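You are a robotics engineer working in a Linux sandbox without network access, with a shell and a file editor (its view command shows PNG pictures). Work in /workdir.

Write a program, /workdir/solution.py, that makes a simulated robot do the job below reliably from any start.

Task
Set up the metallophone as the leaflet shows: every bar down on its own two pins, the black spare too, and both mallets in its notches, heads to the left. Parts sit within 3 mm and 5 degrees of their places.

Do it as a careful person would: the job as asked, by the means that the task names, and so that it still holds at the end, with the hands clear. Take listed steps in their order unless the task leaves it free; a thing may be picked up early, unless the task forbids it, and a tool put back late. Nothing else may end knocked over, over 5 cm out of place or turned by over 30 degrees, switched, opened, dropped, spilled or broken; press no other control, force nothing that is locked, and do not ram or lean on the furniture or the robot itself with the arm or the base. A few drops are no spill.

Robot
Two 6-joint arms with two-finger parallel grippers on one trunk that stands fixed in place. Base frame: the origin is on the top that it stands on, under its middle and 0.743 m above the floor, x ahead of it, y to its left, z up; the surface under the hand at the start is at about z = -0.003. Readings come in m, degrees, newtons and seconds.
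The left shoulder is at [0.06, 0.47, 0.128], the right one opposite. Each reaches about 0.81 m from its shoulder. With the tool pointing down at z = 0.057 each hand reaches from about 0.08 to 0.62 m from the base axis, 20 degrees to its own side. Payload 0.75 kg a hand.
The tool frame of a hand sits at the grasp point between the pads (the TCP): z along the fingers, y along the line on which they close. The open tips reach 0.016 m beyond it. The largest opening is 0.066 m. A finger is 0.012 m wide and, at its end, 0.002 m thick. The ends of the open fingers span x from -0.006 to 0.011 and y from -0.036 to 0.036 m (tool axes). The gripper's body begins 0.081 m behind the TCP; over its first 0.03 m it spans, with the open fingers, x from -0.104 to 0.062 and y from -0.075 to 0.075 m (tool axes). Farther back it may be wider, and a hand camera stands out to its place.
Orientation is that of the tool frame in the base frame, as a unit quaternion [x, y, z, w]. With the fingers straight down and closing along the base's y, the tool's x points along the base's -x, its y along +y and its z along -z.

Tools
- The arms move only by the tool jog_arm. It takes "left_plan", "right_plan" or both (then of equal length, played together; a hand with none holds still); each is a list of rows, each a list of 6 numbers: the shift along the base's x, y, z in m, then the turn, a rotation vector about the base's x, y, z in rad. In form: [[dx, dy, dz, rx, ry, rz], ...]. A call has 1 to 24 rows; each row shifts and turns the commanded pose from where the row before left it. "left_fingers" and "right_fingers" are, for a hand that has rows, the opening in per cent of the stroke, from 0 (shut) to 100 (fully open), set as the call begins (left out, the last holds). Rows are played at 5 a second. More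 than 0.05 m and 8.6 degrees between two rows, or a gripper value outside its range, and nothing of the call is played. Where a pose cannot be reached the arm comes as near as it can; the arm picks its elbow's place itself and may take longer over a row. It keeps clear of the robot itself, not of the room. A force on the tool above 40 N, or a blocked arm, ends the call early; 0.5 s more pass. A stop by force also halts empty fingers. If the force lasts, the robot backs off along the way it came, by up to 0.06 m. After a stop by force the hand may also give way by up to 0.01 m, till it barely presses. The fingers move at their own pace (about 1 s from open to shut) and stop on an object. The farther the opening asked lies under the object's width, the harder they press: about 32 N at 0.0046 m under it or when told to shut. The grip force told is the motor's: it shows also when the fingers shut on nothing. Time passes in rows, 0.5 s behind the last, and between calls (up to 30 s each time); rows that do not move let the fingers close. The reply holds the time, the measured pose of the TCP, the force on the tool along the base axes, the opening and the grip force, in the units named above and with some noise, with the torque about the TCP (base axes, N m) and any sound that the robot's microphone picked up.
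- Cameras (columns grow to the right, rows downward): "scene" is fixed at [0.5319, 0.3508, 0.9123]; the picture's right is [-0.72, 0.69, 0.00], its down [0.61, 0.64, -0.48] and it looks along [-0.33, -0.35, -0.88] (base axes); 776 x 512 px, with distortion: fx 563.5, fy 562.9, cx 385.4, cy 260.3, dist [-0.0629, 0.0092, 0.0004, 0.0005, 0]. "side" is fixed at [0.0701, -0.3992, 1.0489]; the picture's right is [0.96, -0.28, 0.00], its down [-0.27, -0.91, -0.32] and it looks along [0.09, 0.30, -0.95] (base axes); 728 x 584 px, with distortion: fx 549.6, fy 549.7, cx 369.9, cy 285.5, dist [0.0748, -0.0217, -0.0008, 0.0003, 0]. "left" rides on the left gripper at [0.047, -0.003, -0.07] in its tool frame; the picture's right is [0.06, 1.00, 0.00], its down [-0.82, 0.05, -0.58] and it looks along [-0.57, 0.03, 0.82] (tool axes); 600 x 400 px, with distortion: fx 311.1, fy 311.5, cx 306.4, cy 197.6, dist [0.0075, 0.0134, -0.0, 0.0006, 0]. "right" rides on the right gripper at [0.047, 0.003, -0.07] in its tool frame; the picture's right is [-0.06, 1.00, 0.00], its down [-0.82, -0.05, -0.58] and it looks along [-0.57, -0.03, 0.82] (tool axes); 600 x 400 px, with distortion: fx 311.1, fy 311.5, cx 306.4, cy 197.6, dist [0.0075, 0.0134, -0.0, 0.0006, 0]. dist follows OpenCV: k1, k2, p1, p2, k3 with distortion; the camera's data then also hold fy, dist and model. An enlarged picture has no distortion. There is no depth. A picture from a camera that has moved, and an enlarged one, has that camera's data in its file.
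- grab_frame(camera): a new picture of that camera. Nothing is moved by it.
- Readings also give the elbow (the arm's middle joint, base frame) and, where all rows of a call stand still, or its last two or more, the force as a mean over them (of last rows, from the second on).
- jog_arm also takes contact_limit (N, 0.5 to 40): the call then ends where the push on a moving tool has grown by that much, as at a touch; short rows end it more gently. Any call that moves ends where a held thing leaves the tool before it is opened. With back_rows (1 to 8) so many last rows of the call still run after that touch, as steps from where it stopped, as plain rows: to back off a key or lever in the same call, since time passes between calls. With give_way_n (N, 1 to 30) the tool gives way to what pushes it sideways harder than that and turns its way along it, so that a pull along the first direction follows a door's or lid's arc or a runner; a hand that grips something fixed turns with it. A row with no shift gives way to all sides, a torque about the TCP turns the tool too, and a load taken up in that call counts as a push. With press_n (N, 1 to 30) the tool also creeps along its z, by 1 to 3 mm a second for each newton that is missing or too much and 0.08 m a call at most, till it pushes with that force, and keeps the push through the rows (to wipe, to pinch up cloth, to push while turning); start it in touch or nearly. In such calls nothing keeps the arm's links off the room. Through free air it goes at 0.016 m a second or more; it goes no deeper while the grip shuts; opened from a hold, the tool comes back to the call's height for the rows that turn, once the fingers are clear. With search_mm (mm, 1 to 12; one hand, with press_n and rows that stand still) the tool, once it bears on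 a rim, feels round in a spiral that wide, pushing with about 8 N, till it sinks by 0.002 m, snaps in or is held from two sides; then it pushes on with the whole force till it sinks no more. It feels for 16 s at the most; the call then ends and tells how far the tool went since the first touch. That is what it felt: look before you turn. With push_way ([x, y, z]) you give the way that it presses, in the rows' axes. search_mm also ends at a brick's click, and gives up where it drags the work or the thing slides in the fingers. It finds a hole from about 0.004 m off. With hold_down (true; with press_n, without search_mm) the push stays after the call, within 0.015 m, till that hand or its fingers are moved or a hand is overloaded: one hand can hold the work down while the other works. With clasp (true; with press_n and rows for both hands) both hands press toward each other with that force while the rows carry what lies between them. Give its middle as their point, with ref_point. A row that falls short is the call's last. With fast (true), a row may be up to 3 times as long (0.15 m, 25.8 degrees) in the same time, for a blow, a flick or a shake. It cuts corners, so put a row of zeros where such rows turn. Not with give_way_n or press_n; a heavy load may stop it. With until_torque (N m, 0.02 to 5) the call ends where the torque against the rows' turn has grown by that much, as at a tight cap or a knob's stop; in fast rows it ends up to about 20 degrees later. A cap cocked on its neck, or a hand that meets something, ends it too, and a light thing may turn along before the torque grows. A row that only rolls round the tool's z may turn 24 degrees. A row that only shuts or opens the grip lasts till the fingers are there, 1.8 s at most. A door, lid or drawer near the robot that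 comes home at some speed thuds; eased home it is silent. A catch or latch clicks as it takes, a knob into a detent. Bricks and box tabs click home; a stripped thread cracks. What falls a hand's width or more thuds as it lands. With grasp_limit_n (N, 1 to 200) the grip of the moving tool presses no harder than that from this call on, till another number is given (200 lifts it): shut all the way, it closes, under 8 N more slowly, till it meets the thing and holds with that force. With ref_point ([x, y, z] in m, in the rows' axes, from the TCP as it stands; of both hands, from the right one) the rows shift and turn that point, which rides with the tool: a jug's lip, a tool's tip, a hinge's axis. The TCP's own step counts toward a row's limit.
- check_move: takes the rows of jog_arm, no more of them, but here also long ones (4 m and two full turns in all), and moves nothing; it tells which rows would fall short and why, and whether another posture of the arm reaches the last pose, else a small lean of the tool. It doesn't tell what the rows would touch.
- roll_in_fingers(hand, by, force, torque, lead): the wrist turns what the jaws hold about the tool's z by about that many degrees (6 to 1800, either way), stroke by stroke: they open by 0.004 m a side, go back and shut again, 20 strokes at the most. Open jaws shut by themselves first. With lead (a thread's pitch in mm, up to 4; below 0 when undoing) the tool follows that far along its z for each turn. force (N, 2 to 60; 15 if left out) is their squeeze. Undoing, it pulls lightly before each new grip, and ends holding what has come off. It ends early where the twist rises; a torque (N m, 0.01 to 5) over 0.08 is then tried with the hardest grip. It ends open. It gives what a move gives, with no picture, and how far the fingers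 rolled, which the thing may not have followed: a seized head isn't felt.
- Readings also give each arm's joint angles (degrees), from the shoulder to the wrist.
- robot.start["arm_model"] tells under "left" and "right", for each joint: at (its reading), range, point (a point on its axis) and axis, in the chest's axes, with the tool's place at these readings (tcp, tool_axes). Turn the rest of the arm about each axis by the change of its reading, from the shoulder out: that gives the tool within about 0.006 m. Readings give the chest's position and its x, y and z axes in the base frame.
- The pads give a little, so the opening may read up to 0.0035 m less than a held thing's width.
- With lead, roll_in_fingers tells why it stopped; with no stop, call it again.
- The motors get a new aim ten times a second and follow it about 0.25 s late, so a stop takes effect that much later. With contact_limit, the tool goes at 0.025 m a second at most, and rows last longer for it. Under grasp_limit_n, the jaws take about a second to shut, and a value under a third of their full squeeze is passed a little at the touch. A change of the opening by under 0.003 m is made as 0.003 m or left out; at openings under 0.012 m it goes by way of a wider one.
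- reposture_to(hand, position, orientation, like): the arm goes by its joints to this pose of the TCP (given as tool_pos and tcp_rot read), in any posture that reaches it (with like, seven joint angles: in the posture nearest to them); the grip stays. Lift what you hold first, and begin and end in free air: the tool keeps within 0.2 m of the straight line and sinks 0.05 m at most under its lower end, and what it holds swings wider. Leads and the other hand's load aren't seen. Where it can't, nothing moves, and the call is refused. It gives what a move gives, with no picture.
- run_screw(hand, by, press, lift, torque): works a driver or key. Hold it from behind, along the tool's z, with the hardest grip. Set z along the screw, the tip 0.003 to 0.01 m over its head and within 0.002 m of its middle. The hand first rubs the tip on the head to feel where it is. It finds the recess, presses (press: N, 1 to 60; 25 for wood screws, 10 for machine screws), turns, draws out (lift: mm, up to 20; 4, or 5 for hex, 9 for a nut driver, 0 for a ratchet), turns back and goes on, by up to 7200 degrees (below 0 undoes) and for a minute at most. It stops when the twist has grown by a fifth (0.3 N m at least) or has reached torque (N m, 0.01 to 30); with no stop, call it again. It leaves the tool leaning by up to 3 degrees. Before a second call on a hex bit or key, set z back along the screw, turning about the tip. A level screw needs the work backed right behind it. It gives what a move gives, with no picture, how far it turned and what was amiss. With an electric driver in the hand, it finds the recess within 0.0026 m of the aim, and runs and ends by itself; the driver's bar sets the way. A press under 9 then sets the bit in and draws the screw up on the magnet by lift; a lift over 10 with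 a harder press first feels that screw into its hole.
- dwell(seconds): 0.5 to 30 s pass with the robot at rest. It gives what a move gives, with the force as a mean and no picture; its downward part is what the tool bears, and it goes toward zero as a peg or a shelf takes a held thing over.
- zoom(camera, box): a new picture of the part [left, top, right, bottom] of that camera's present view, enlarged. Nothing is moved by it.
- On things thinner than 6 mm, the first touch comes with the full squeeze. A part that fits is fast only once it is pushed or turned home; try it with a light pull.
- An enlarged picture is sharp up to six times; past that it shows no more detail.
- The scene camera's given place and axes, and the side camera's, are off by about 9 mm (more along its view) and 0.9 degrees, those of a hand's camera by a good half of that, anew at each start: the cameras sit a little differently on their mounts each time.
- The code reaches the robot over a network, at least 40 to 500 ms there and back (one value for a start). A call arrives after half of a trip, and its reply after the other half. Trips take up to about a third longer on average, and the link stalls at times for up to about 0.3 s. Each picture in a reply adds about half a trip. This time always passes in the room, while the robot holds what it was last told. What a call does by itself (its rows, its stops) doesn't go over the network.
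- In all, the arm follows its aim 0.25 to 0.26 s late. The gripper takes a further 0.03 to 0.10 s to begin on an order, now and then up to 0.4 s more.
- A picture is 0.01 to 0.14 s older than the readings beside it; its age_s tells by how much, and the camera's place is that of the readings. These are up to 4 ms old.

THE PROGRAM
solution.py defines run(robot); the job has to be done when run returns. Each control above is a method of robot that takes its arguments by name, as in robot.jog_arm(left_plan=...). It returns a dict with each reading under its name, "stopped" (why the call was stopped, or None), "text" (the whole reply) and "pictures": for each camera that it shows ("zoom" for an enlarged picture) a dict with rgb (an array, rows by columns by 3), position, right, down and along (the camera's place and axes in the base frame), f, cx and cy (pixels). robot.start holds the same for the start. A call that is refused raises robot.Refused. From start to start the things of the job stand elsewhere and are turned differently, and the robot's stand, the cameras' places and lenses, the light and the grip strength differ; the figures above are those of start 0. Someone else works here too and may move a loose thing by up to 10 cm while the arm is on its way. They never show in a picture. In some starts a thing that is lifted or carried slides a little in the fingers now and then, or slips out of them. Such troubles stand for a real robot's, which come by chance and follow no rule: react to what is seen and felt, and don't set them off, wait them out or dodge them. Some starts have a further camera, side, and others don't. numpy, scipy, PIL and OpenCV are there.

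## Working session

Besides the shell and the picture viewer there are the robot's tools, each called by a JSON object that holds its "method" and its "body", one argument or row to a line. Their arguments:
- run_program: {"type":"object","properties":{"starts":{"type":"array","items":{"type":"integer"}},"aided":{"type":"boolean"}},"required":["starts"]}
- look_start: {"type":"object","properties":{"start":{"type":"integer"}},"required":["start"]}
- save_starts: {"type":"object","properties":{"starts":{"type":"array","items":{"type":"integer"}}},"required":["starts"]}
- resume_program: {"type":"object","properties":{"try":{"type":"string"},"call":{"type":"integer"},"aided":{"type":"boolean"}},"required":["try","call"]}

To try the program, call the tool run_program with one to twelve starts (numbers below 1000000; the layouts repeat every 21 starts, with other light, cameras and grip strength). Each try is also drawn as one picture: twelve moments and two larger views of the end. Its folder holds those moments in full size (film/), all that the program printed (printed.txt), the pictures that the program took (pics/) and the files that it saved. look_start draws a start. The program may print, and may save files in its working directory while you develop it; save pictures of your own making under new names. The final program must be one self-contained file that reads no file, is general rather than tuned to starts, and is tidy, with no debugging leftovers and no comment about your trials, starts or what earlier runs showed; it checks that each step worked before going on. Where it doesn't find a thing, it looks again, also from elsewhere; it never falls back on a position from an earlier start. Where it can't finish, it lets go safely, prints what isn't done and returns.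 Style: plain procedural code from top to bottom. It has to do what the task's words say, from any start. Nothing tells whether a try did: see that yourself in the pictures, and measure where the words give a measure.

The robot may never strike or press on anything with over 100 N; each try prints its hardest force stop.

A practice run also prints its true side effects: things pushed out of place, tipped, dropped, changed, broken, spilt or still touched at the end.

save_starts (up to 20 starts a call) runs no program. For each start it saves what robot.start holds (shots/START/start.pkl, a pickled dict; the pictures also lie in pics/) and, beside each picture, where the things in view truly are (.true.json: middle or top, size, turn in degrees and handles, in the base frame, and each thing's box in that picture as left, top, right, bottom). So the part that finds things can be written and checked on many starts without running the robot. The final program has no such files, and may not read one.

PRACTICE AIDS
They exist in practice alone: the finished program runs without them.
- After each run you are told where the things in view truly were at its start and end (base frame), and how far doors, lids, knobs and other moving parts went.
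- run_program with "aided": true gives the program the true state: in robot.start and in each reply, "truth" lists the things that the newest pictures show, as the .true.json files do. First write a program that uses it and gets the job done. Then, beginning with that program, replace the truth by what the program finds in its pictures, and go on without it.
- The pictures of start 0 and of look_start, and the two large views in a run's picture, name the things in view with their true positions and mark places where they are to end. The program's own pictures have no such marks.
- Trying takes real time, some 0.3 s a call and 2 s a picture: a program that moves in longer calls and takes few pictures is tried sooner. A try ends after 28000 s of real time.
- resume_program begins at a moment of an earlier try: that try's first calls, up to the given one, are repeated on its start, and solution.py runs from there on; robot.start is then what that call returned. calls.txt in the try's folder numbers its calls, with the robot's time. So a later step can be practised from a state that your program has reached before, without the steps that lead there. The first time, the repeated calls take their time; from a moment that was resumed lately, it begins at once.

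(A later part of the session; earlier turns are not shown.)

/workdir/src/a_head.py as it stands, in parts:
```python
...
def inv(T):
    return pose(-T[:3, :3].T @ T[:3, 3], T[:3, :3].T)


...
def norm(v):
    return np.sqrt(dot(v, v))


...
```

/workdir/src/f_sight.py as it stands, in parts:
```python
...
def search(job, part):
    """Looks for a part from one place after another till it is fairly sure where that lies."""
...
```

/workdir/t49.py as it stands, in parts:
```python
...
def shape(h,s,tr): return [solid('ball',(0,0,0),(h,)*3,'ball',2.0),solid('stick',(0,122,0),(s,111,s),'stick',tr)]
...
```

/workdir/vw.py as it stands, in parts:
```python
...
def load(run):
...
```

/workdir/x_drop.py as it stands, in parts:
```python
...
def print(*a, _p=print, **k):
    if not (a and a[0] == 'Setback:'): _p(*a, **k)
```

```bash
cd /workdir && ls runs/042_start64/film; cat runs/042_start64/printed.txt | cut -c1-150; python3 - <<'E'
import numpy as np
# frame xy, first bar, last bar, mallet (mm) from the replies
D={52:(305,33,311,197,353,-124,202,17),53:(312,-24,371,129,304,-188,210,-4),54:(210,-36,209,129,263,-191,138,-49),55:(278,-34,264,129,346,-183,208,-55),
56:(256,-80,236,83,330,-226,158,-110),57:(269,-62,261,-227,224,96,340,-52),58:(229,94,244,258,267,-64,157,89),59:(248,67,270,230,279,-93,145,63),
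60:(243,-21,265,142,274,-181,139,-26),61:(228,-75,256,88,255,-238,123,-76),62:(211,-27,196,137,279,-177,141,-49),41:(211,-26,194,138,279,-176,110,-55),
81:(243,-21,265,142,275,-182,169,-24),70:(255,-53,228,110,331,-198,187,-78),69:(200,-58,232,103,222,-221,97,-55),83:(211,-27,194,137,279,-177,142,-46),
82:(228,-75,256,87,255,-236,124,-77),79:(229,94,243,258,268,-65,157,88),64:(272,-3,278,-167,212,151,342,15),68:(249,-121,321,27,229,-283,179,-100)}
for s,v in D.items():
    v=np.array(v,float).reshape(4,2); x=v[2]-v[1]; x/=np.linalg.norm(x); y=np.array([-x[1],x[0]]); d=v[3]-v[0]
    print(s,'along %.1f across %.1f'%(d@x,d@y),end=' | ')
E
```

```text
00_0s.png
01_42s.png
02_82s.png
03_124s.png
04_178s.png
05_258s.png
06_409s.png
07_577s.png
08_755s.png
09_888s.png
10_1040s.png
11_1213s.png
Setback: the right arm was stopped: stopped in row 6 (right hand): the held thing left the tool; the commanded pose is now the measured one
Setback: the right arm was stopped: stopped in row 4 (right hand): the held thing left the tool; the commanded pose is now the measured one
The metallophone is set up.
setbacks 2 calls 568 pics 180 robot time 1211 real 1246
52 along 2.5 across -104.2 | 53 along 1.5 across -103.9 | 54 along 0.8 across -73.2 | 55 along 2.5 across -73.0 | 56 along 0.2 across -102.5 | 57 along 1.9 across -71.7 | 58 along -0.1 across -72.2 | 59 along 1.1 across -103.1 | 60 along 2.1 across -104.1 | 61 along 1.3 across -105.0 | 62 along 3.4 across -73.3 | 41 along 1.6 across -105.1 | 81 along 0.7 across -74.1 | 70 along 2.1 across -72.4 | 69 along 0.2 across -103.0 | 83 along 0.3 across -71.6 | 82 along 2.3 across -104.0 | 79 along 0.4 across -72.2 | 64 along 3.4 across -72.2 | 68 along -0.2 across -73.1 | 
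```

View /workdir/runs/042_start64/film.png

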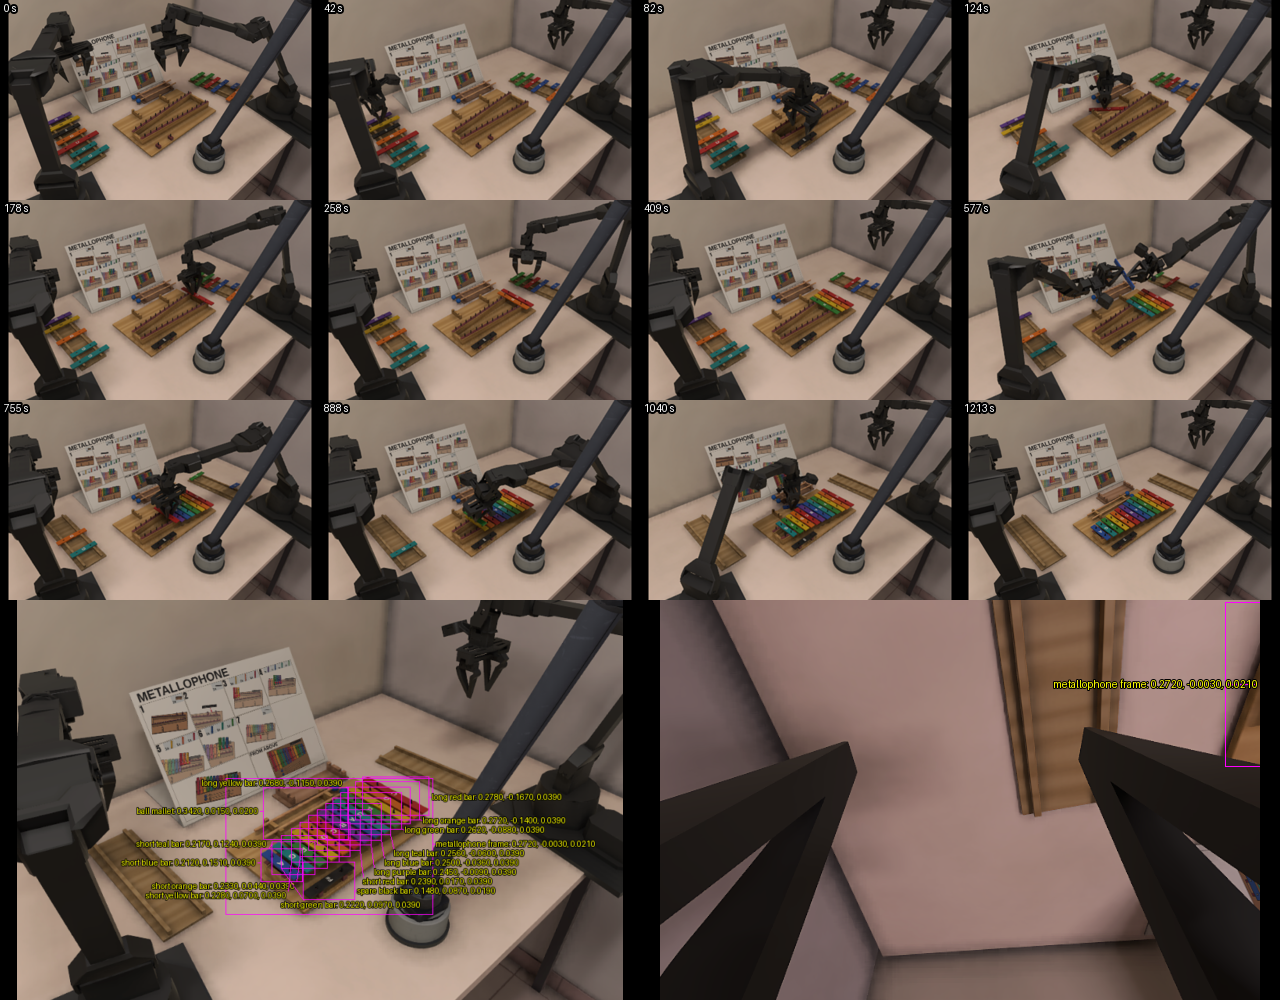

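```bash
cd /workdir && ls -t | head -120 | tr '\n' ' '; echo; grep -l -i "leaf" *.py old/*.py 2>/dev/null | head; ls runs | head -8 | tr '\n' ' '; ls runs/003*/pics | head -40 | tr '\n' ' '
```

```text
pv.pkl runs old solution.py e9.py rv.py m0.png mv.py pv.py pv2.py t69.py t68.py x_drop.py t67.py o1.txt o0.txt t66.py t65.py ims0.pkl ims1.pkl t64.py t63.py o2.txt t62.py m1.png sm.sh t61.py e8.py t60.py e7.py t59.py roll_35.pkl roll_22.pkl t58.py tt.py t57.py e6.py t56.py e5.py t55.py t54.py e4.py x_flip.py t53.py e3.py t52.py e2.py letters.pkl t51.py e1.py t50.py dr.py t49.py t48.py tr.sh t47.py t46.py src vw.py t45.py t18.py t44.py t43.py t42.py t41.py t40.py build.py t38.py t37.py t36.py t35.py t34.py ed.py t33.py t32.py t31.py shots pics start0 t30.py t25.py t24.py t23.py t22.py exp2.py t21.py t20.py t19.py t17.py t16.py t15.py t14.py t13.py t12.py t11.py t10.py ds.py t9.py truecams.pkl t8.py t7.py t6.py exp1.py t5.py err12.pkl t4.py t2.py t3.py dev.py ba.py t1.py camfix18.npy tri.py mont.py explib.py tab.py 
solution.py
t10.py
t11.py
t12.py
t13.py
t14.py
t18.py
t42.py
t51.py
t58.py
003_start3 004_start9 005_start6 006_start18 007_start12 008_start12 009_start12 010_start12 001_zoom.png 003_zoom.png 005_zoom.png 008_zoom.png 
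```

```bash
cd /workdir && cat exp1.py | head -30; ls runs/004*/pics runs/005*/pics runs/006*/pics | head -40 | tr '\n' ' '; ls old | tr '\n' ' '; python3 -c "
from PIL import Image;import glob
for f in sorted(glob.glob('runs/003*/pics/*.png')): print(f, Image.open(f).size)"
```

```text
import pickle
LOG=[]
def down(yaw): return turn(UP*yaw)@np.diag([-1.,1,-1])
def send(arm,aim,n,tag,hold=0,**kw):
    Ts=[tool_at(arm,arm.aim+(aim-arm.aim)*k/n)[0] for k in range(n+1)]
    rows=[step_between(a,b).tolist() for a,b in zip(Ts,Ts[1:])]+[[0.]*6]*hold
    r=arm.robot.jog_arm(**{arm.name+'_plan':rows},**kw)
    note_readings(arm,r); arm.aim=aim
    LOG.append(dict(tag=tag,h=arm.name,aim=aim.copy(),q=arm.joints.copy(),r=r,read=arm.read))
    return r
def run(robot):
    arms={h:make_arm(robot,h) for h in ('left','right')}
    L,R=arms['left'],arms['right']
    send(R,solve_joints(R,pose((0.3,-0.5,0.2),down(0)),R.joints),14,'park')
    q0=solve_joints(L,pose((0.26,0.03,0.15),down(0)),L.joints)
    send(L,q0,8,'go',6)
    def cart(d,n,tag,hold=5,**kw):
        send(L,solve_joints(L,shifted(tool_at(L,L.aim)[0],np.array(d)*MM),L.aim),n,tag,hold,**kw)
    cart((0,0,-40),10,'pre')
    for j in (0,3,4,5):
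        for sg,n in ((1,7),(-1,9),(1,7)):
            for k in range(n):
                d=np.zeros(6); d[j]=sg*0.15*DEG*(1.5 if j in (0,5) else 1)
                send(L,L.aim+d,2,f'j{j}',4)
    pickle.dump(LOG,open('log.pkl','wb'))
runs/004_start9/pics: 000_side.png b_model_G.py solution_v12_final.py src_v1 src_v10 src_v11 src_v12 src_v13 src_v2 src_v3 src_v4 src_v5 src_v6 src_v7 src_v8 src_v9 runs/003_start3/pics/001_zoom.png (776, 513)
runs/003_start3/pics/003_zoom.png (776, 513)
runs/003_start3/pics/005_zoom.png (776, 513)
runs/003_start3/pics/008_zoom.png (600, 396)ls: cannot access 'runs/005*/pics': No such file or directory
ls: cannot access 'runs/006*/pics': No such file or directory
```

```bash
cd /workdir && cat runs/003_start3/solution.py | head -40; python3 - <<'E'
from PIL import Image
W=Image.new('RGB',(1552,1026))
for k,n in enumerate(('001','003','005','008')): W.paste(Image.open(f'/workdir/runs/003_start3/pics/{n}_zoom.png'),((k%2)*776,(k//2)*513))
W.save('/workdir/m0.png')
E
```

```text
import numpy as np, cv2
def run(robot):
    r=robot.zoom(camera='scene', box=[410,80,640,310])
    print(r['text']); print({k:v for k,v in r['pictures']['zoom'].items() if k!='rgb'}, r['pictures']['zoom']['rgb'].shape)
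    r=robot.zoom(camera='scene', box=[440,100,540,200])
    r=robot.zoom(camera='scene', box=[440,190,540,290])
    r=robot.zoom(camera='scene', box=[520,140,620,240])
    r=robot.zoom(camera='scene', box=[260,220,430,410])
    r=robot.grab_frame(camera='right')
    print(r['text'])
    r=robot.jog_arm(right_plan=[[0,0,0.02,0,0,0]]*2)
    print(r['text']); print(r.keys()); print(r['pictures'].keys())
    r=robot.zoom(camera='right', box=[200,100,400,300])
    print(r['text']); print({k:v for k,v in r['pictures']['zoom'].items() if k!='rgb'}, r['pictures']['zoom']['rgb'].shape)
    print(dir(robot))
```

View /workdir/m0.png

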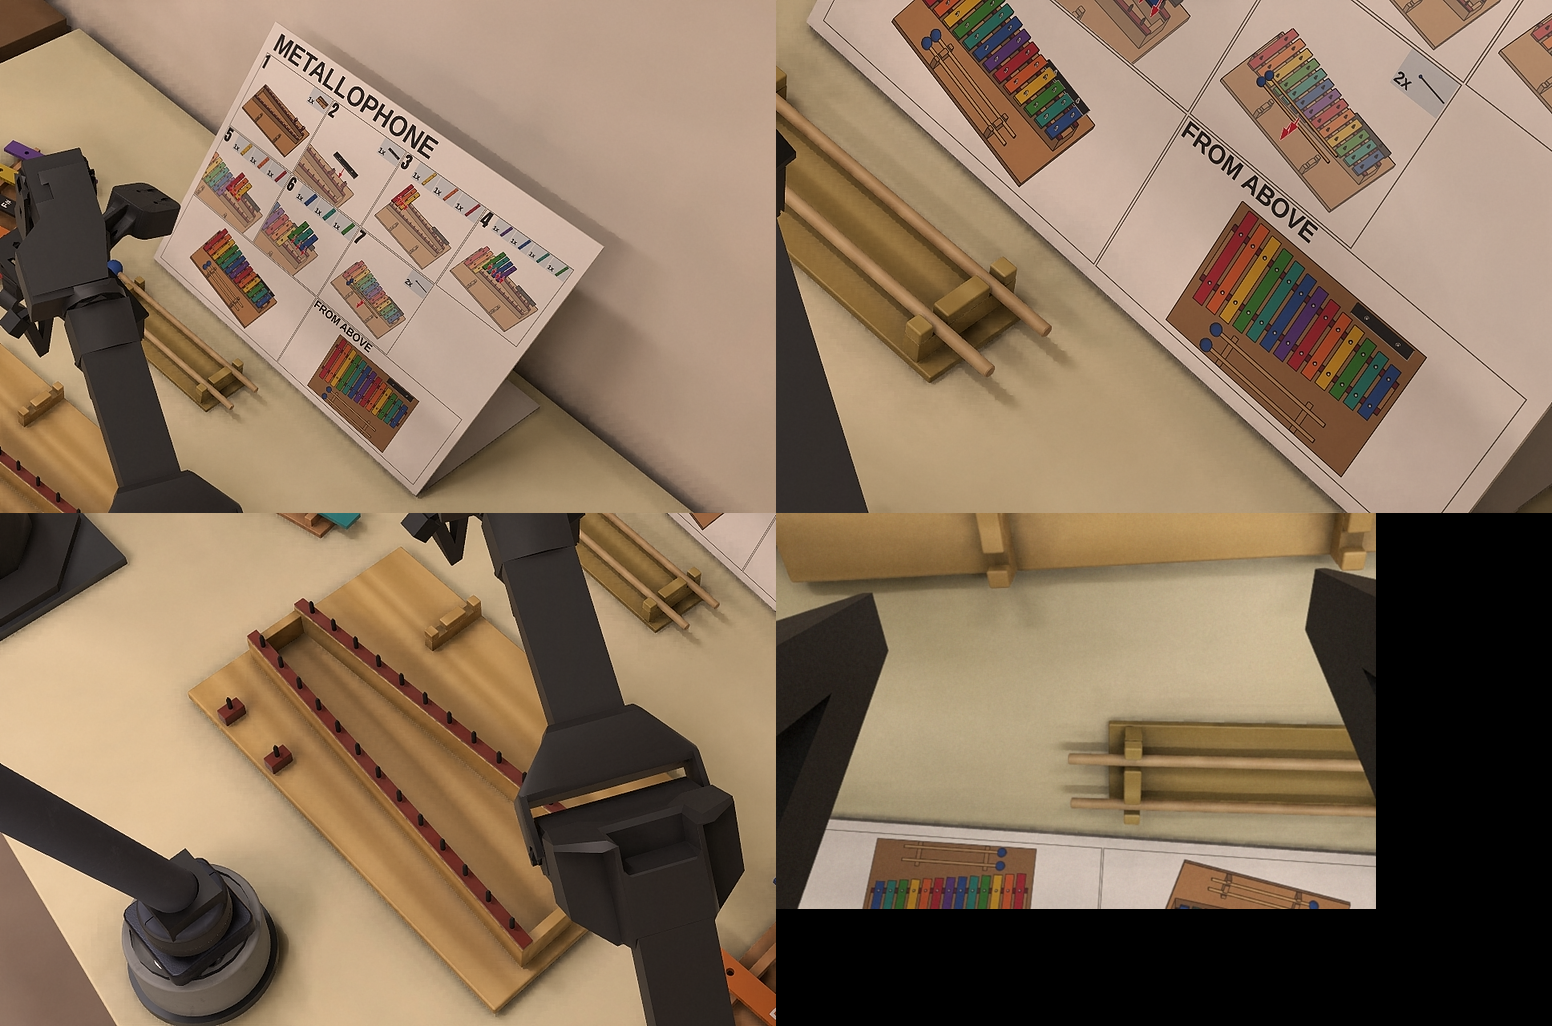

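```bash
cd /workdir && cat > lf.py <<'E'
import cv2, numpy as np
from PIL import Image
im = np.array(Image.open('runs/003_start3/pics/003_zoom.png').convert('RGB')).astype(np.float32)
C = np.float32([(1243-776, 201), (1426-776, 356), (1342-776, 474), (1166-776, 318)])
S, M = 4, 12
D = np.float32([(M, M), (M+380, M), (M+380, M+236), (M, M+236)]) * S
for it in range(3):
    H = cv2.getPerspectiveTransform(C, D); R = cv2.warpPerspective(im, H, ((380+2*M)*S, (236+2*M)*S), flags=cv2.INTER_CUBIC)
    g = R[..., 2]; lines = []
    for k in range(4):
        a, b = D[k], D[(k+1) % 4]; t = (b-a)/np.linalg.norm(b-a); n = np.array([t[1], -t[0]]); P = []
        for u in np.linspace(0.05, 0.95 if k else 0.6, 30):
            p = a + u*(b-a); o = np.arange(-8, 16.)
            pr = np.mean([cv2.remap(g, np.float32(p + o[:, None]*n + s*t)[None], None, 1)[0] for s in range(-12, 13)], 0)
            P.append(p + n*np.interp((pr[-1]+pr.min())/2, np.maximum.accumulate(pr[pr.argmin():]), o[pr.argmin():]))
        vx, vy, x, y = cv2.fitLine(np.float32(P), cv2.DIST_HUBER, 0, .01, .01).ravel(); lines.append(np.cross([x, y, 1], [x+100*vx, y+100*vy, 1]))
    X = np.array([np.cross(lines[k-1], lines[k]) for k in range(4)]); X = X @ np.linalg.inv(H).T; C = np.float32(X[:, :2]/X[:, 2:])
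xs = np.arange(R.shape[1])/S - M - 190; ys = 118 + M - np.arange(R.shape[0])/S
for y0 in (-73, -104):
    w = ((xs[None]+110)**2 + (ys[:, None]-y0)**2 < 15**2) * (R[..., 0] < 62)
    print('head', (w*xs[None]).sum()/w.sum(), (w*ys[:, None]).sum()/w.sum(), 'r', np.sqrt(w.sum()/np.pi)/S)
def minima(pr, lo, hi):
    k = np.where((xs > lo) & (xs < hi))[0]; return round(float(xs[k[pr[k].argmin()]]), 1)
pr = R[(ys < -80) & (ys > -97), :, 0].mean(0); print('blocks', [minima(pr, x-4, x+4) for x in (-80, -70, 80, 90)])
for y0 in (-73, -104): print('end', minima(R[abs(ys-y0) < 2, :, 0].mean(0), 115, 130))
out = np.clip(R*1.5, 0, 255).astype(np.uint8)
for y0 in (-73, -104): cv2.circle(out, (int((-110+190+M)*S), int((118+M-y0)*S)), 44, (255, 255, 255), 1)
Image.fromarray(out).resize((1000, 644)).save('m0.png')
E
python3 lf.py
```

```text
head -109.30037492022974 -72.79195915762604 r 11.166821298494035
head -109.3247121966397 -104.12651680149347 r 11.30844802677794
blocks [-79.5, -69.5, 79.5, 89.8]
end 122.5
end 122.2
```

View /workdir/m0.png

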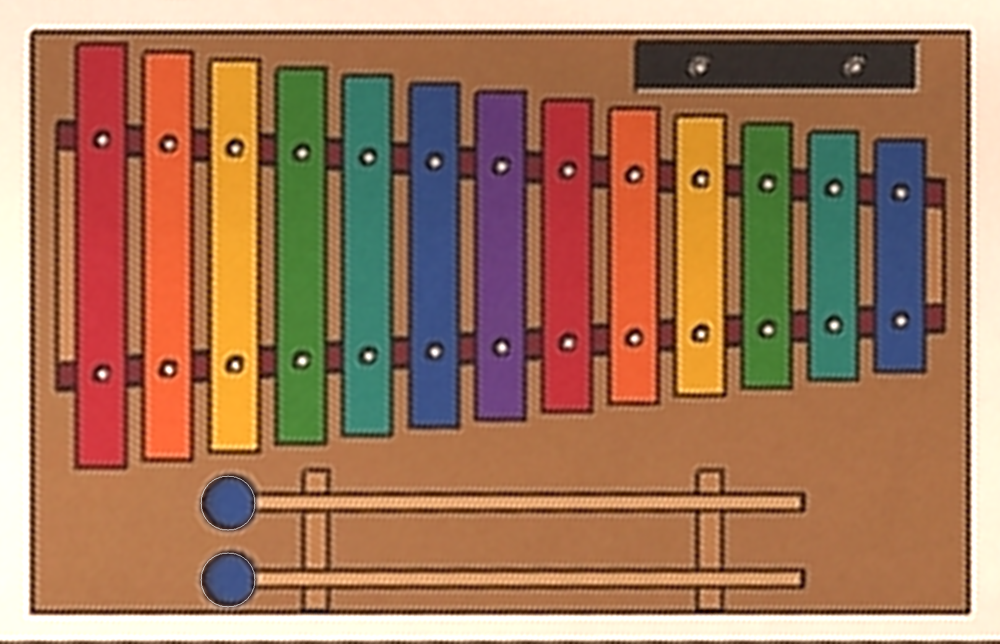

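```bash
cd /workdir && cat > ma.py <<'E'
import numpy as np, pickle, glob, re
D={52:(305,33,311,197,353,-124,202,17),53:(312,-24,371,129,304,-188,210,-4),54:(210,-36,209,129,263,-191,138,-49),55:(278,-34,264,129,346,-183,208,-55),
56:(256,-80,236,83,330,-226,158,-110),57:(269,-62,261,-227,224,96,340,-52),58:(229,94,244,258,267,-64,157,89),59:(248,67,270,230,279,-93,145,63),
60:(243,-21,265,142,274,-181,139,-26),61:(228,-75,256,88,255,-238,123,-76),62:(211,-27,196,137,279,-177,141,-49),41:(211,-26,194,138,279,-176,110,-55),
81:(243,-21,265,142,275,-182,169,-24),70:(255,-53,228,110,331,-198,187,-78),69:(200,-58,232,103,222,-221,97,-55),83:(211,-27,194,137,279,-177,142,-46),
82:(228,-75,256,87,255,-236,124,-77),79:(229,94,243,258,268,-65,157,88),64:(272,-3,278,-167,212,151,342,15),68:(249,-121,321,27,229,-283,179,-100)}
E=[]
for s,v in D.items():
    v=np.array(v,float).reshape(4,2); x=v[2]-v[1]; x/=np.linalg.norm(x); y=np.array([-x[1],x[0]]); d=v[3]-v[0]
    f=glob.glob(f'runs/04[12]_start{s}')[0]; L=pickle.load(open(f+'/log.pkl','rb')); k=int(d@y<-88)
    m=[L['state']['rest'][14+j][0,3]*1e3+110 for j in (0,1)]
    hist=[]; ctx=''
    for l in open(f+'/trace.txt'):
        w=l.split()
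        if w[2] in('review','inspect'): ctx=w[2][0]
        if w[2]=='centre' and w[4]==('first','second')[k]: hist.append('C')
        if w[2]=='seat?' and w[3]==('first','second')[k] and w[5]=='True': hist.append(ctx+re.search(r'\[(.*)\]',l).group(1).split()[1])
    print(s,'side' if 'side' in L['start']['pictures'] else 'scene',k,'true %.1f measured %.1f (other %.1f)'%(d@x-1,m[k],m[1-k]),' '.join(hist)); E.append(d@x-1-m[k])
print(np.mean(E),np.std(E))
E
python3 ma.py
```

```text
52 side 1 true 1.5 measured 1.0 (other 0.2) i1.2 r1. i1.3 r1.
53 side 1 true 0.5 measured -0.4 (other 1.4) i4.2 r4. C i-2.2 r-3.2 C i0.4 r-0.4
54 side 0 true -0.2 measured -0.3 (other 0.2) i-0.2 i0. r-0.3
55 side 0 true 1.5 measured 1.3 (other -0.2) i4.2 i4.6 r3.6 C i2. i2.2 r1.3
56 side 1 true -0.8 measured 0.4 (other 0.1) i1.9 r1.9 i2. C i-1.9 r-2.2 C i0.6 r0.4
57 side 0 true 0.9 measured 0.8 (other 1.4) i1.2 i1.2 r0.7 i1.2 r0.8
58 side 0 true -1.1 measured -1.1 (other -0.5) i-0.9 i-0.9 r-1.1
59 side 1 true 0.1 measured 0.3 (other 0.3) i2. r1.7 i2.2 C i0.8 r0.3
60 side 1 true 1.1 measured 0.8 (other -0.6) i0.9 r0.8
61 side 1 true 0.3 measured 0.2 (other 0.3) i1.8 r1.8 i1.9 C i0.3 r0.2 i0.3 r0.2
62 side 0 true 2.4 measured 1.4 (other -0.7) i1.6 i1.7 r1.4
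41 side 1 true 0.6 measured 0.4 (other 1.1) i3. r2.4 C i3.2 r2.5 C i1.1 r0.4
81 side 0 true -0.3 measured 0.3 (other 0.8) i0.2 i0.5 r0.3
70 side 0 true 1.1 measured 1.4 (other -0.1) i1.7 i1.9 r1.3 i2. r1.4
69 side 1 true -0.8 measured -0.1 (other -0.9) i2.1 r1.8 i2.4 C i0.4 r-0.1
83 side 0 true -0.7 measured -0.7 (other -0.3) i-0.2 i-0.2 r-0.7 i-0.3 r-0.7
82 side 1 true 1.3 measured 1.4 (other 1.1) i1.5 r1.4
79 side 0 true -0.6 measured -0.3 (other 0.7) i1.8 i1.9 r1.6 C i-0. r-0.3
64 side 0 true 2.4 measured 1.1 (other 0.4) i1.5 i1.6 r1.1
68 side 0 true -1.2 measured -1.2 (other 0.3) i-1.3 i-1.1 r-1.3 i-1. r-1.2
0.06378690074291678 0.5610138588412953
```

```bash
cd /workdir && cat build.py && grep -n "off_centre" src/*.py && wc -l src/*.py
```

```text
import glob,sys
s=''.join(open(f).read() for f in sorted(glob.glob('/workdir/src/[a-y]_*.py')))
if len(sys.argv)>1 and sys.argv[1]=='debug':
    d=open('/workdir/src/z_debug.py').read()
    if len(sys.argv)>2: d=d.replace('ONLY = None','ONLY = '+sys.argv[2])
    if len(sys.argv)>3: d=d.replace('LIMIT = 6','LIMIT = '+sys.argv[3])
    if len(sys.argv)>4:
        import pickle,base64,zlib
        run,call=sys.argv[4].split('@'); L=pickle.load(open(glob.glob(f'/workdir/runs/{run}*/log.pkl')[0],'rb'))
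        blob=base64.b64encode(zlib.compress(pickle.dumps(dict(call=int(call),state=L['states'][int(call)],start=L['start']))))
        d=d.replace('RESUME = None','import base64, zlib; RESUME = pickle.loads(zlib.decompress(base64.b64decode(%r)))'%blob)
    import os
    if os.environ.get('EXTRA'): d+=open(os.environ['EXTRA']).read()
    s+=d
compile(s,'solution.py','exec'); open('/workdir/solution.py','w').write(s); print(len(s.splitlines()),'lines')
src/h_job.py:427:def off_centre(part, limit):
src/h_job.py:470:            if off_centre(part, 1.6 * MM):
src/h_job.py:477:    missing = [part.name for part in job.parts if part.rest is None or part.face_down or off_centre(part, 3 * MM)]
   101 src/a_head.py
   131 src/b_model.py
   267 src/c_track.py
   291 src/d_arm.py
   229 src/e_find.py
   387 src/f_sight.py
   216 src/g_plan.py
   478 src/h_job.py
   104 src/z_debug.py
  2204 total
```

```bash
cd /workdir && cat src/h_job.py
```

```text
# ---------------------------------------------------------------- taking and setting down

def look_from(job, arm, T, part):
    """Takes a picture of a part from a tool pose, and places it by the frame if that is there."""
    take_turn(job, arm)
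    travel(arm, T)
    view = look(arm)
    if over_frame(job, part.T, 0):
        need_frame(job, arm, view, 1)
    return view


def lookout(move, T, ahead):
    """The pose of the hand above its grip on a part at T, as far ahead toward its camera as the arm allows."""
    for share in (1, 0.5, 0):
        there = above(move.arm, T @ pose((0, share * ahead * move.way, 0)) @ move.grip)
        if joints_for(move.arm, there) is not None:
            break
    return there


def hover_pose(part, move):
    """The pose of the open hand over a part from which its camera sees that well."""
    return lookout(move, level(part.T), 0.012 if part.is_bar else 0.08 + move.way * (0.092 - move.place))


def hover_over(job, part, move):
    return look_from(job, move.arm, hover_pose(part, move), part)


def gauge_slope(job, mallet, move):
    """Looks at a mallet from two sides, since its height and slope hardly show in one picture."""
    arm, T, sights = move.arm, mallet.T, []
    for roll in (-20, 20, 0):
        side = lifted(arm, rolled(T, roll) @ inv(T) @ hover_pose(mallet, move))
        if joints_for(arm, side, 9 * DEG) is not None and room_for_hand(job, side[None])[0] > 0.02:
            view = look_from(job, arm, side, mallet)
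            found = spot(job, view, around(T, 0.25), mallet, T[2, 3])
            sights += [(view.T[:3, 3], seen) for thing, seen, score in found if thing is mallet and score > 0.5]
        if len(sights) == 2:
            fit = fit_part(job, view, mallet, crossing(sights), (1, 2, 2), (1, 1, 0.5), 3)
            mallet.T = level(fit.T) if fit.found else T
            return


def note_seat(job, part, T):
    """Counts a part as seated if this pose has it down in its seat, and tells whether it does."""
    miss = moved(inv(job.frame @ part.seat) @ T, part.keys) - part.keys
    seated = norm(miss[:, :2] / part.play).max() < 1 and np.abs(miss[:, 2]).max() < 3.5 * MM
    if seated:
        rest = inv(job.frame) @ T
        part.rest = flat(*rest[:2, 3], part.seat[2, 3], yaw_of(rest))
    return seated


def sight_seated(job, view, part):
    """Tells whether a seated part still shows in its seat, and notes how it lies within its play there."""
    fit = fit_part(job, view, part, job.frame @ part.rest, (1, 1 if part.is_bar else 2.5, 0.2), (0.2, 0.2, 0.8))
    return fit.found and note_seat(job, part, fit.T)


def inspect(job, part, move):
    """Looks at a part from above and brings what is known of it up to date."""
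    view = hover_over(job, part, move)
    if not sight_part(job, view, part):
        part.ruled_out.append(part.T[:2, 3])
        part.score, part.strayed_from = 0.0, part.T if part.strayed_from is None else part.strayed_from
        raise Setback('the %s is not where it was seen' % part.name)
    if part.is_bar:
        read_letter(view, part)
    if not to_be_turned(part):
        note_seat(job, part, part.T)
    for other in job.parts:
        if other is not part and other.rest is not None and gap_between(job.frame @ other.rest, part, part.T) < 0.06:
            sight_seated(job, view, other)


def holds(arm, part):
    return part.width - part.sinks < arm.width < part.width + 0.5 * MM


def line_up(job, part, move):
    """Brings the open fingers right over a part, look by look; tells whether they got there."""
    arm, poised = move.arm, shifted(move.grip, UP * (part.thick + DEPTH + 0.012))
    start = above(arm, part.T @ move.grip)
    if norm(step_between(tool_pose(arm), start) * [1, 1, 0, 0.1, 0.1, 0.1]) > 0.035:
        travel(arm, start, 0)
    jog(arm, np.zeros((1, 6)), move.opening)
    for attempt in range(7):
        come_down(arm, part.T @ poised)
        if (tool_pose(arm) - part.T @ poised)[2, 3] > 9 * MM or not sight_again(job, arm, part):
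            return False
        miss = twist_of(inv(part.T @ poised) @ tool_pose(arm))
        if abs(miss[1]) < (move.opening - part.width) * (0.3 + 0.03 * attempt) and norm(miss[:3]) < 9 * MM:
            return True
    return False


def reach_for(job, part, move, deeper):
    """Lowers the lined-up fingers on both sides of a part; tells whether they got there."""
    arm, held_back, leeway = move.arm, 0.0, MM if deeper < 0 else 2.5 * MM + deeper / 2
    move.grip = shifted(move.grip, -UP * deeper)
    for attempt in range(3):
        go(arm, part.T @ move.grip, 0.005, settle=3)
        held_back += (tool_pose(arm) - part.T @ move.grip)[2, 3]
        sight_again(job, arm, part)
        too_high = (tool_pose(arm) - part.T @ move.grip)[2, 3] / leeway
        if -1 < too_high < 0.8 + 0.4 * attempt or (held_back > 5.5 * MM and too_high > -2):
            break
    return too_high < 2


def shut_on(part, move):
    """Shuts the fingers on a part, which they turn square to themselves."""
    arm = move.arm
    jog(arm, np.zeros((3, 6)), 0.0)
    if not holds(arm, part):
        jog(arm, np.zeros((2, 6)), max(move.opening, arm.width + 5 * MM))
        raise Setback('the fingers did not get hold of the %s' % part.name)
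    grip = inv(tool_pose(arm)) @ part.T
    along = unit(grip[:3, 1] * [1, 0, 1])
    across = np.array([0, np.sign(grip[1, 0]), 0]) if part.is_bar else unit(grip[:3, 0] - along * (along @ grip[:3, 0]))
    middle = moved(grip, (0, move.place, 0)) * [1, 0, 1] - along * move.place
    arm.held, arm.grip = part, pose(middle, np.array([across, along, np.cross(across, along)]).T)
    arm.move, move.source = move, arm.joints


def grasp(job, part, move):
    job.touched, deeper = True, extra_depth(job, part, move)
    part.missed.append(move.place)
    if not (line_up(job, part, move) and reach_for(job, part, move, deeper)):
        raise Setback('the fingers did not get down beside the %s' % part.name)
    shut_on(part, move)
    part.missed.pop()


def draw_up(arm):
    """Lifts the hand; a load that reaches under the shoulder is first drawn out from there."""
    T = shifted(tool_pose(arm), UP * 0.021)
    go(arm, T, 0.005, settle=0)
    if off_shoulder(arm, T) is not T:
        go(arm, off_shoulder(arm, T), 0.005, settle=0)
    rise(arm)


def watch(job, arm, scale):
    """Where the held part is, seen together with the frame."""
    if not holds(arm, arm.held):
        raise Setback('the %s has left the fingers' % arm.held.name)
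    view = look(arm)
    sight_load(job, arm, view, scale)
    need_frame(job, arm, view, scale)
    return tool_pose(arm) @ arm.grip


def let_go(arm, opening):
    part, arm.held = arm.held, None
    part.T = level(tool_pose(arm) @ arm.grip)
    arm.move.grip = inv(part.T) @ tool_pose(arm)
    jog(arm, np.zeros((3, 6)), opening)
    draw_up(arm)


def slip_in(job, arm, goal):
    """Lowers the held part from right above its seat; tells whether the seat has taken it, and lifts it off if not.

    A round stick that is well past the corner of its notch drops in by itself.
    """
    part = arm.held
    for _ in range(2):
        go(arm, shifted(goal, UP * (part.entry - 7 * MM)) @ inv(arm.grip), 0.003)
        aside, heights = misfit(part, watch(job, arm, 0.6), goal)
        if aside < 2.5 * MM and heights.max() < part.entry - 3.5 * MM:
            go(arm, shifted(tool_pose(arm), -UP * (heights.mean() + 0.5 * MM)), 0.003, settle=2)
            return True
        if not part.is_bar and aside < 3.5 * MM and heights.min() < 2.5 * MM and heights.max() < 5.7 * MM:
            return True
        if aside > 2 * MM or (not part.is_bar and np.ptp(heights) > 4.5 * MM):
            break
    go(arm, shifted(tool_pose(arm), UP * (part.entry + 8 * MM - heights.min())), 0.005)
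    watch(job, arm, 1)
    return False


def held_amiss(arm):
    """Whether the load has swung far in the fingers, or is a mallet that they hold just where it has to lie in a notch.

    More of a swing is put up with after other grips have failed.
    """
    part = arm.held
    at_notch = not part.is_bar and np.abs(part.keys[:, 1] - moved(inv(arm.grip), TIP)[1]).min() < 0.012
    return at_notch or abs((arm.move.grip @ arm.grip)[2, 1]) > 0.3 + 0.1 * len(part.missed)


def seat_load(job, arm, seat):
    """Steers the held part till its keys are right above their seats, and sets it down; a new try swings it a little."""
    part, goal, swings = arm.held, seat, cycle((0.35, -0.35, 0, 0.7, -0.7))
    for attempt in range(12):
        if held_amiss(arm):
            arm.move.tries = 2
            raise Setback('the %s has to be taken anew' % part.name)
        come_down(arm, shifted(goal, UP * (part.entry + 4.5 * MM)) @ inv(arm.grip), 0.85 if attempt else 1.0)
        aside, heights = misfit(part, watch(job, arm, 0.4 if attempt else 0.7), goal)
        lined_up = aside < (1.3 + 0.06 * attempt) * MM and np.ptp(heights) < (3 if part.is_bar else 6) * MM
        if lined_up and heights.mean() < part.entry + 0.009:
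            if slip_in(job, arm, goal):
                return let_go(arm, part.release)
            goal = seat @ flat(0, 0, 0, next(swings) * DEG)
    job.frame_in_doubt = True
    raise Setback('the %s does not go into its seat' % part.name)


def lay_down(job, arm, T):
    """Lowers the hand over a place on the frame's board till it or its load touches, and lets go."""
    go(arm, shifted(T, UP * (BOARD * MM + 0.03 - lowest_point(arm, T))), settle=3)
    watch(job, arm, 0.7)
    held_back, gap = 0.0, 1.0
    while gap > 1.5 * MM and held_back < 7 * MM:
        go(arm, shifted(T, UP * (BOARD * MM - lowest_point(arm, T))), 0.004, settle=3)
        gap = lowest_point(arm, tool_pose(arm)) - BOARD * MM
        held_back += gap
    let_go(arm, arm.held.width + 0.012)


def take_over(job, bar, move):
    """Steers the open fingers to a bar that the other hand holds up, look by look, and shuts them."""
    arm, gaps = move.arm, [0.05, 0.02, 0.0]
    for attempt in range(9):
        miss = sight_offered(job, arm, bar, attempt == 0) @ move.grip @ pose(-UP * gaps[0])
        miss = twist_of(inv(miss) @ tool_pose(arm))
        if norm(miss / [0.007, 0.003, 0.002, 0.07, 0.07, 0.07]) < (2.5 if gaps[0] else 1):
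            gaps.pop(0)
        if not gaps:
            return shut_on(bar, move)
        go(arm, bar.T @ move.grip @ pose(-UP * gaps[0]), 0.006)
    raise Setback('the %s hand does not get to the %s' % (arm.name, bar.name))


def turn_over(job, giver):
    """Passes a bar that was taken face down to the other hand, which then holds it face up; returns that arm."""
    bar, taker = giver.held, next(arm for arm in job.arms if arm is not giver)
    bar.turnings += 1
    meeting, move = plan_hand_over(job, giver, taker)
    take_turn(job, giver)
    rise(giver, 0.15)
    travel(giver, meeting @ OVER @ inv(giver.grip))
    bar.T = tool_pose(giver) @ giver.grip @ OVER
    travel(taker, bar.T @ move.grip @ pose((0.02, 0, -0.08)))
    take_over(job, bar, move)
    giver.held, bar.face_down, move.source = None, False, joints_for(taker, job.frame @ move.goal @ move.grip)
    jog(giver, np.zeros((3, 6)), 0.05)
    go(giver, tool_pose(giver) @ pose(-UP * 0.05), settle=0)
    return taker


def put_back(job, arm):
    """Returns the held part to where it was taken from."""
    take_turn(job, arm)
    arm.held.missed.append(arm.move.place)
    arm.held.score = 0.0
    travel(arm, above(arm, tool_at(arm, arm.move.source + arm.offset)[0]))
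    T = tool_at(arm, arm.move.source + arm.offset)[0]
    come_down(arm, off_shoulder(arm, shifted(T, UP * 0.012)))
    go(arm, T, 0.004)
    let_go(arm, arm.move.opening)


def give_up_load(job):
    """Lowers a hand that still holds a part where it is, step by step till something touches, and lets go."""
    for arm in job.arms:
        while arm.held is not None:
            before = tool_pose(arm)
            go(arm, shifted(before, -UP * 6 * MM), 0.004, settle=3)
            if (before - tool_pose(arm))[2, 3] < 2 * MM or lowest_point(arm, tool_pose(arm)) < 2 * MM:
                let_go(arm, arm.held.release)


def note_losses(job):
    """A part that has left the fingers is first looked for under the hand."""
    for arm in job.arms:
        if arm.held is not None and arm.width < max(arm.held.width - 5.2 * MM, 1.5 * MM):
            T = tool_pose(arm) @ arm.grip
            arm.held.T = flat(*T[:2, 3], 0.03 if over_frame(job, T, 0) else 0.012, yaw_of(T))
            arm.held.ruled_out, arm.held.strayed_from, arm.held = [], arm.held.T, None


# ---------------------------------------------------------------- the job

def lay_flat(job, bar):
    """Takes a bar that stands on edge by its faces, and leans it over on the frame's board so that it comes to lie on one."""
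    quarter = 90 * np.sign(bar.T[2, 0])
    upright = SimpleNamespace(**{**vars(bar), 'T': rolled(bar.T, quarter), 'width': bar.thick, 'belly': bar.width / 2,
                                 'shape': placed(bar.shape[:1], rolled(pose(), -quarter))})
    bar.score, lean = 0.0, quarter * (-0.42 if bar.face_down else 0.42)
    goals = [rolled(shifted(place, UP * (upright.belly - bar.belly)), lean) for place in lay_bys(job, bar)]
    move = goals and best_move(job, upright, upright.T, goals, np.zeros(len(goals)), bar.grips[-1] * lean >= 0)
    if not move:
        raise Setback('the %s stands on edge out of reach' % bar.name)
    hover_over(job, upright, move)
    grasp(job, upright, move)
    draw_up(move.arm)
    deliver(job, move.arm)
    bar.T, bar.score = shifted(upright.T, UP * (bar.belly - upright.belly)), SURE


def coax_free(job, bar, move):
    """Draws a bar that lies tight against something toward the bare table, with the shut fingers on its top."""
    arm = move.arm
    bar.missed.append(move.place)
    way = bar.T[:3, 0] * bare_side(look(arm), bar)
    if line_up(job, bar, move):
        jog(arm, np.zeros((3, 6)), 0.0)
        go(arm, bar.T @ shifted(move.grip, UP * (bar.thick + DEPTH - 3 * MM)), 0.004)
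        go(arm, shifted(tool_pose(arm), way * 0.018), 0.003)


def choose_upper(job, mallet):
    """The two mallets are alike, so of two that lie together the upper one goes first."""
    for other in loose_parts(job, mallet):
        mine, its = (moved(part.T, part.ends.mean(0)) for part in (mallet, other))
        if not other.is_bar and norm((its - mine)[:2]) < 0.022 and its[2] > mine[2]:
            mallet.T, other.T = other.T, mallet.T


def fetch(job, part):
    """Finds a part, looks at it closely and takes it, unless it sits in its seat or has to be freed or laid flat first."""
    if part.score < SURE:
        search(job, part)
    move = plan_move(job, part)
    for _ in range(4):
        arm, expected = move.arm, part.T
        inspect(job, part, move)
        surprise = norm((part.T - expected)[:2, 3])
        if part.rest is not None:
            return
        if on_edge(part.T) and on_edge(expected) and surprise < 0.015:
            return lay_flat(job, part)
        if not part.is_bar:
            choose_upper(job, part)
            if troubled(part) and over_frame(job, part.T, 0):
                gauge_slope(job, part, move)
        move = plan_move(job, part)
        if move.arm is arm and surprise < 0.05 and not on_edge(part.T):
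            if hemmed_in(job, part):
                coax_free(job, part, move)
            else:
                grasp(job, part, move)
            return draw_up(arm)


def deliver(job, arm):
    """Takes the held part to its seat or to a place on the way."""
    part, move = arm.held, arm.move
    goal = job.frame @ move.goal
    take_turn(job, arm)
    travel(arm, lookout(move, goal, 0.016 * part.is_bar))
    watch(job, arm, 1)
    if move.seating:
        seat_load(job, arm, goal)
        inspect(job, part, move)
    else:
        lay_down(job, arm, goal @ move.grip)


def get_ready(job, part):
    """Frees the hands of other parts and of a grip that has failed twice, and settles where the frame and the arms are."""
    for arm in job.arms:
        if arm.held is not None and (arm.held is not part or arm.move.tries >= 2):
            put_back(job, arm)
    if job.frame_in_doubt:
        locate_frame(job)
    for arm in job.arms:
        if arm.adrift:
            calibrate(job, arm)


def advance(job, part):
    """One go at a part, from whatever state the last one has left."""
    get_ready(job, part)
    if all(arm.held is None for arm in job.arms):
        fetch(job, part)
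    for arm in job.arms:
        if arm.held is part:
            arm.move.tries += 1
            return deliver(job, turn_over(job, arm) if to_be_turned(part) else arm)


def attempt(job, step, *details):
    """Runs a step and tells whether it went through."""
    try:
        step(job, *details)
        return True
    except (Setback, job.robot.Refused) as trouble:
        print('Setback:', trouble)
        note_losses(job)
        return False


def set_up(job, part):
    for _ in range(9):
        if part.rest is None and part.goes < 20:
            part.goes += 1
            attempt(job, advance, part)


def centre(job, part):
    """Draws a mallet that lies in its notches along them to its place."""
    get_ready(job, part)
    along, shift, part.T = job.frame[:3, 0], (part.seat - part.rest)[0, 3], job.frame @ part.rest
    move = best_move(job, part, part.T, [part.T])
    if move is None:
        raise Setback('the %s is out of reach' % part.name)
    arm, part.rest = move.arm, None
    hover_over(job, part, move)
    grasp(job, part, move)
    goal = shifted(tool_pose(arm), shift * along + 1.5 * MM * UP)
    for _ in range(5):
        go(arm, goal, 0.002)
        if abs((goal - tool_pose(arm))[:3, 3] @ along) < 0.6 * MM:
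            break
    let_go(arm, part.release)
    inspect(job, part, move)


def off_centre(part, limit):
    return not part.is_bar and part.rest is not None and abs((part.seat - part.rest)[0, 3]) > limit


def review(job):
    """Looks over the whole instrument; a part that doesn't show in its seat is to be looked at closely again."""
    locate_frame(job)
    doubted = [part for part in job.parts if part.rest is not None]
    for camera in job.cameras:
        wide = view_of(job.robot.start['pictures'][camera])
        corners = project(wide, moved(inv(wide.T) @ job.frame, list(product((-0.22, 0.22), (-0.15, 0.15), (0, 0.06)))))
        box = np.clip([corners.min(0), corners.max(0)], 0, wide.size - 1).astype(int).ravel().tolist()
        view = aligned(job, view_of(job.robot.zoom(camera=camera, box=box)['pictures']['zoom']))
        doubted = [part for part in doubted if not sight_seated(job, view, part)]
        if not doubted:
            break
    for part in doubted:
        part.T, part.rest = job.frame @ part.rest, None


def stand_clear(job):
    for arm in job.arms:
        if arm.held is not None:
            put_back(job, arm)
    for arm in job.arms:
        park(arm)


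def run(robot):
    cameras = [camera for camera in ('side', 'scene') if camera in robot.start['pictures']]
    job = SimpleNamespace(robot=robot, arms=[make_arm(robot, 'left'), make_arm(robot, 'right')], cameras=cameras,
                          parts=leaflet_steps(), frame=None, frame_shape=frame_shape(), frame_in_doubt=True, touched=False)
    for part in job.parts:
        part.grips = grips_for(part)
    for camera in cameras:
        note_places(job, view_of(robot.start['pictures'][camera]), job.parts[0])
    for part in job.parts:
        set_up(job, part)
    for _ in range(5):
        attempt(job, stand_clear)
        job.touched = not attempt(job, review)
        for part in job.parts:
            set_up(job, part)
            if off_centre(part, 1.6 * MM):
                attempt(job, centre, part)
                set_up(job, part)
        if not job.touched:
            break
    if not any(attempt(job, stand_clear) for _ in range(3)):
        attempt(job, give_up_load)
    missing = [part.name for part in job.parts if part.rest is None or part.face_down or off_centre(part, 3 * MM)]
    print('Not done: ' + ', '.join(missing) if missing else 'The metallophone is set up.')
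```

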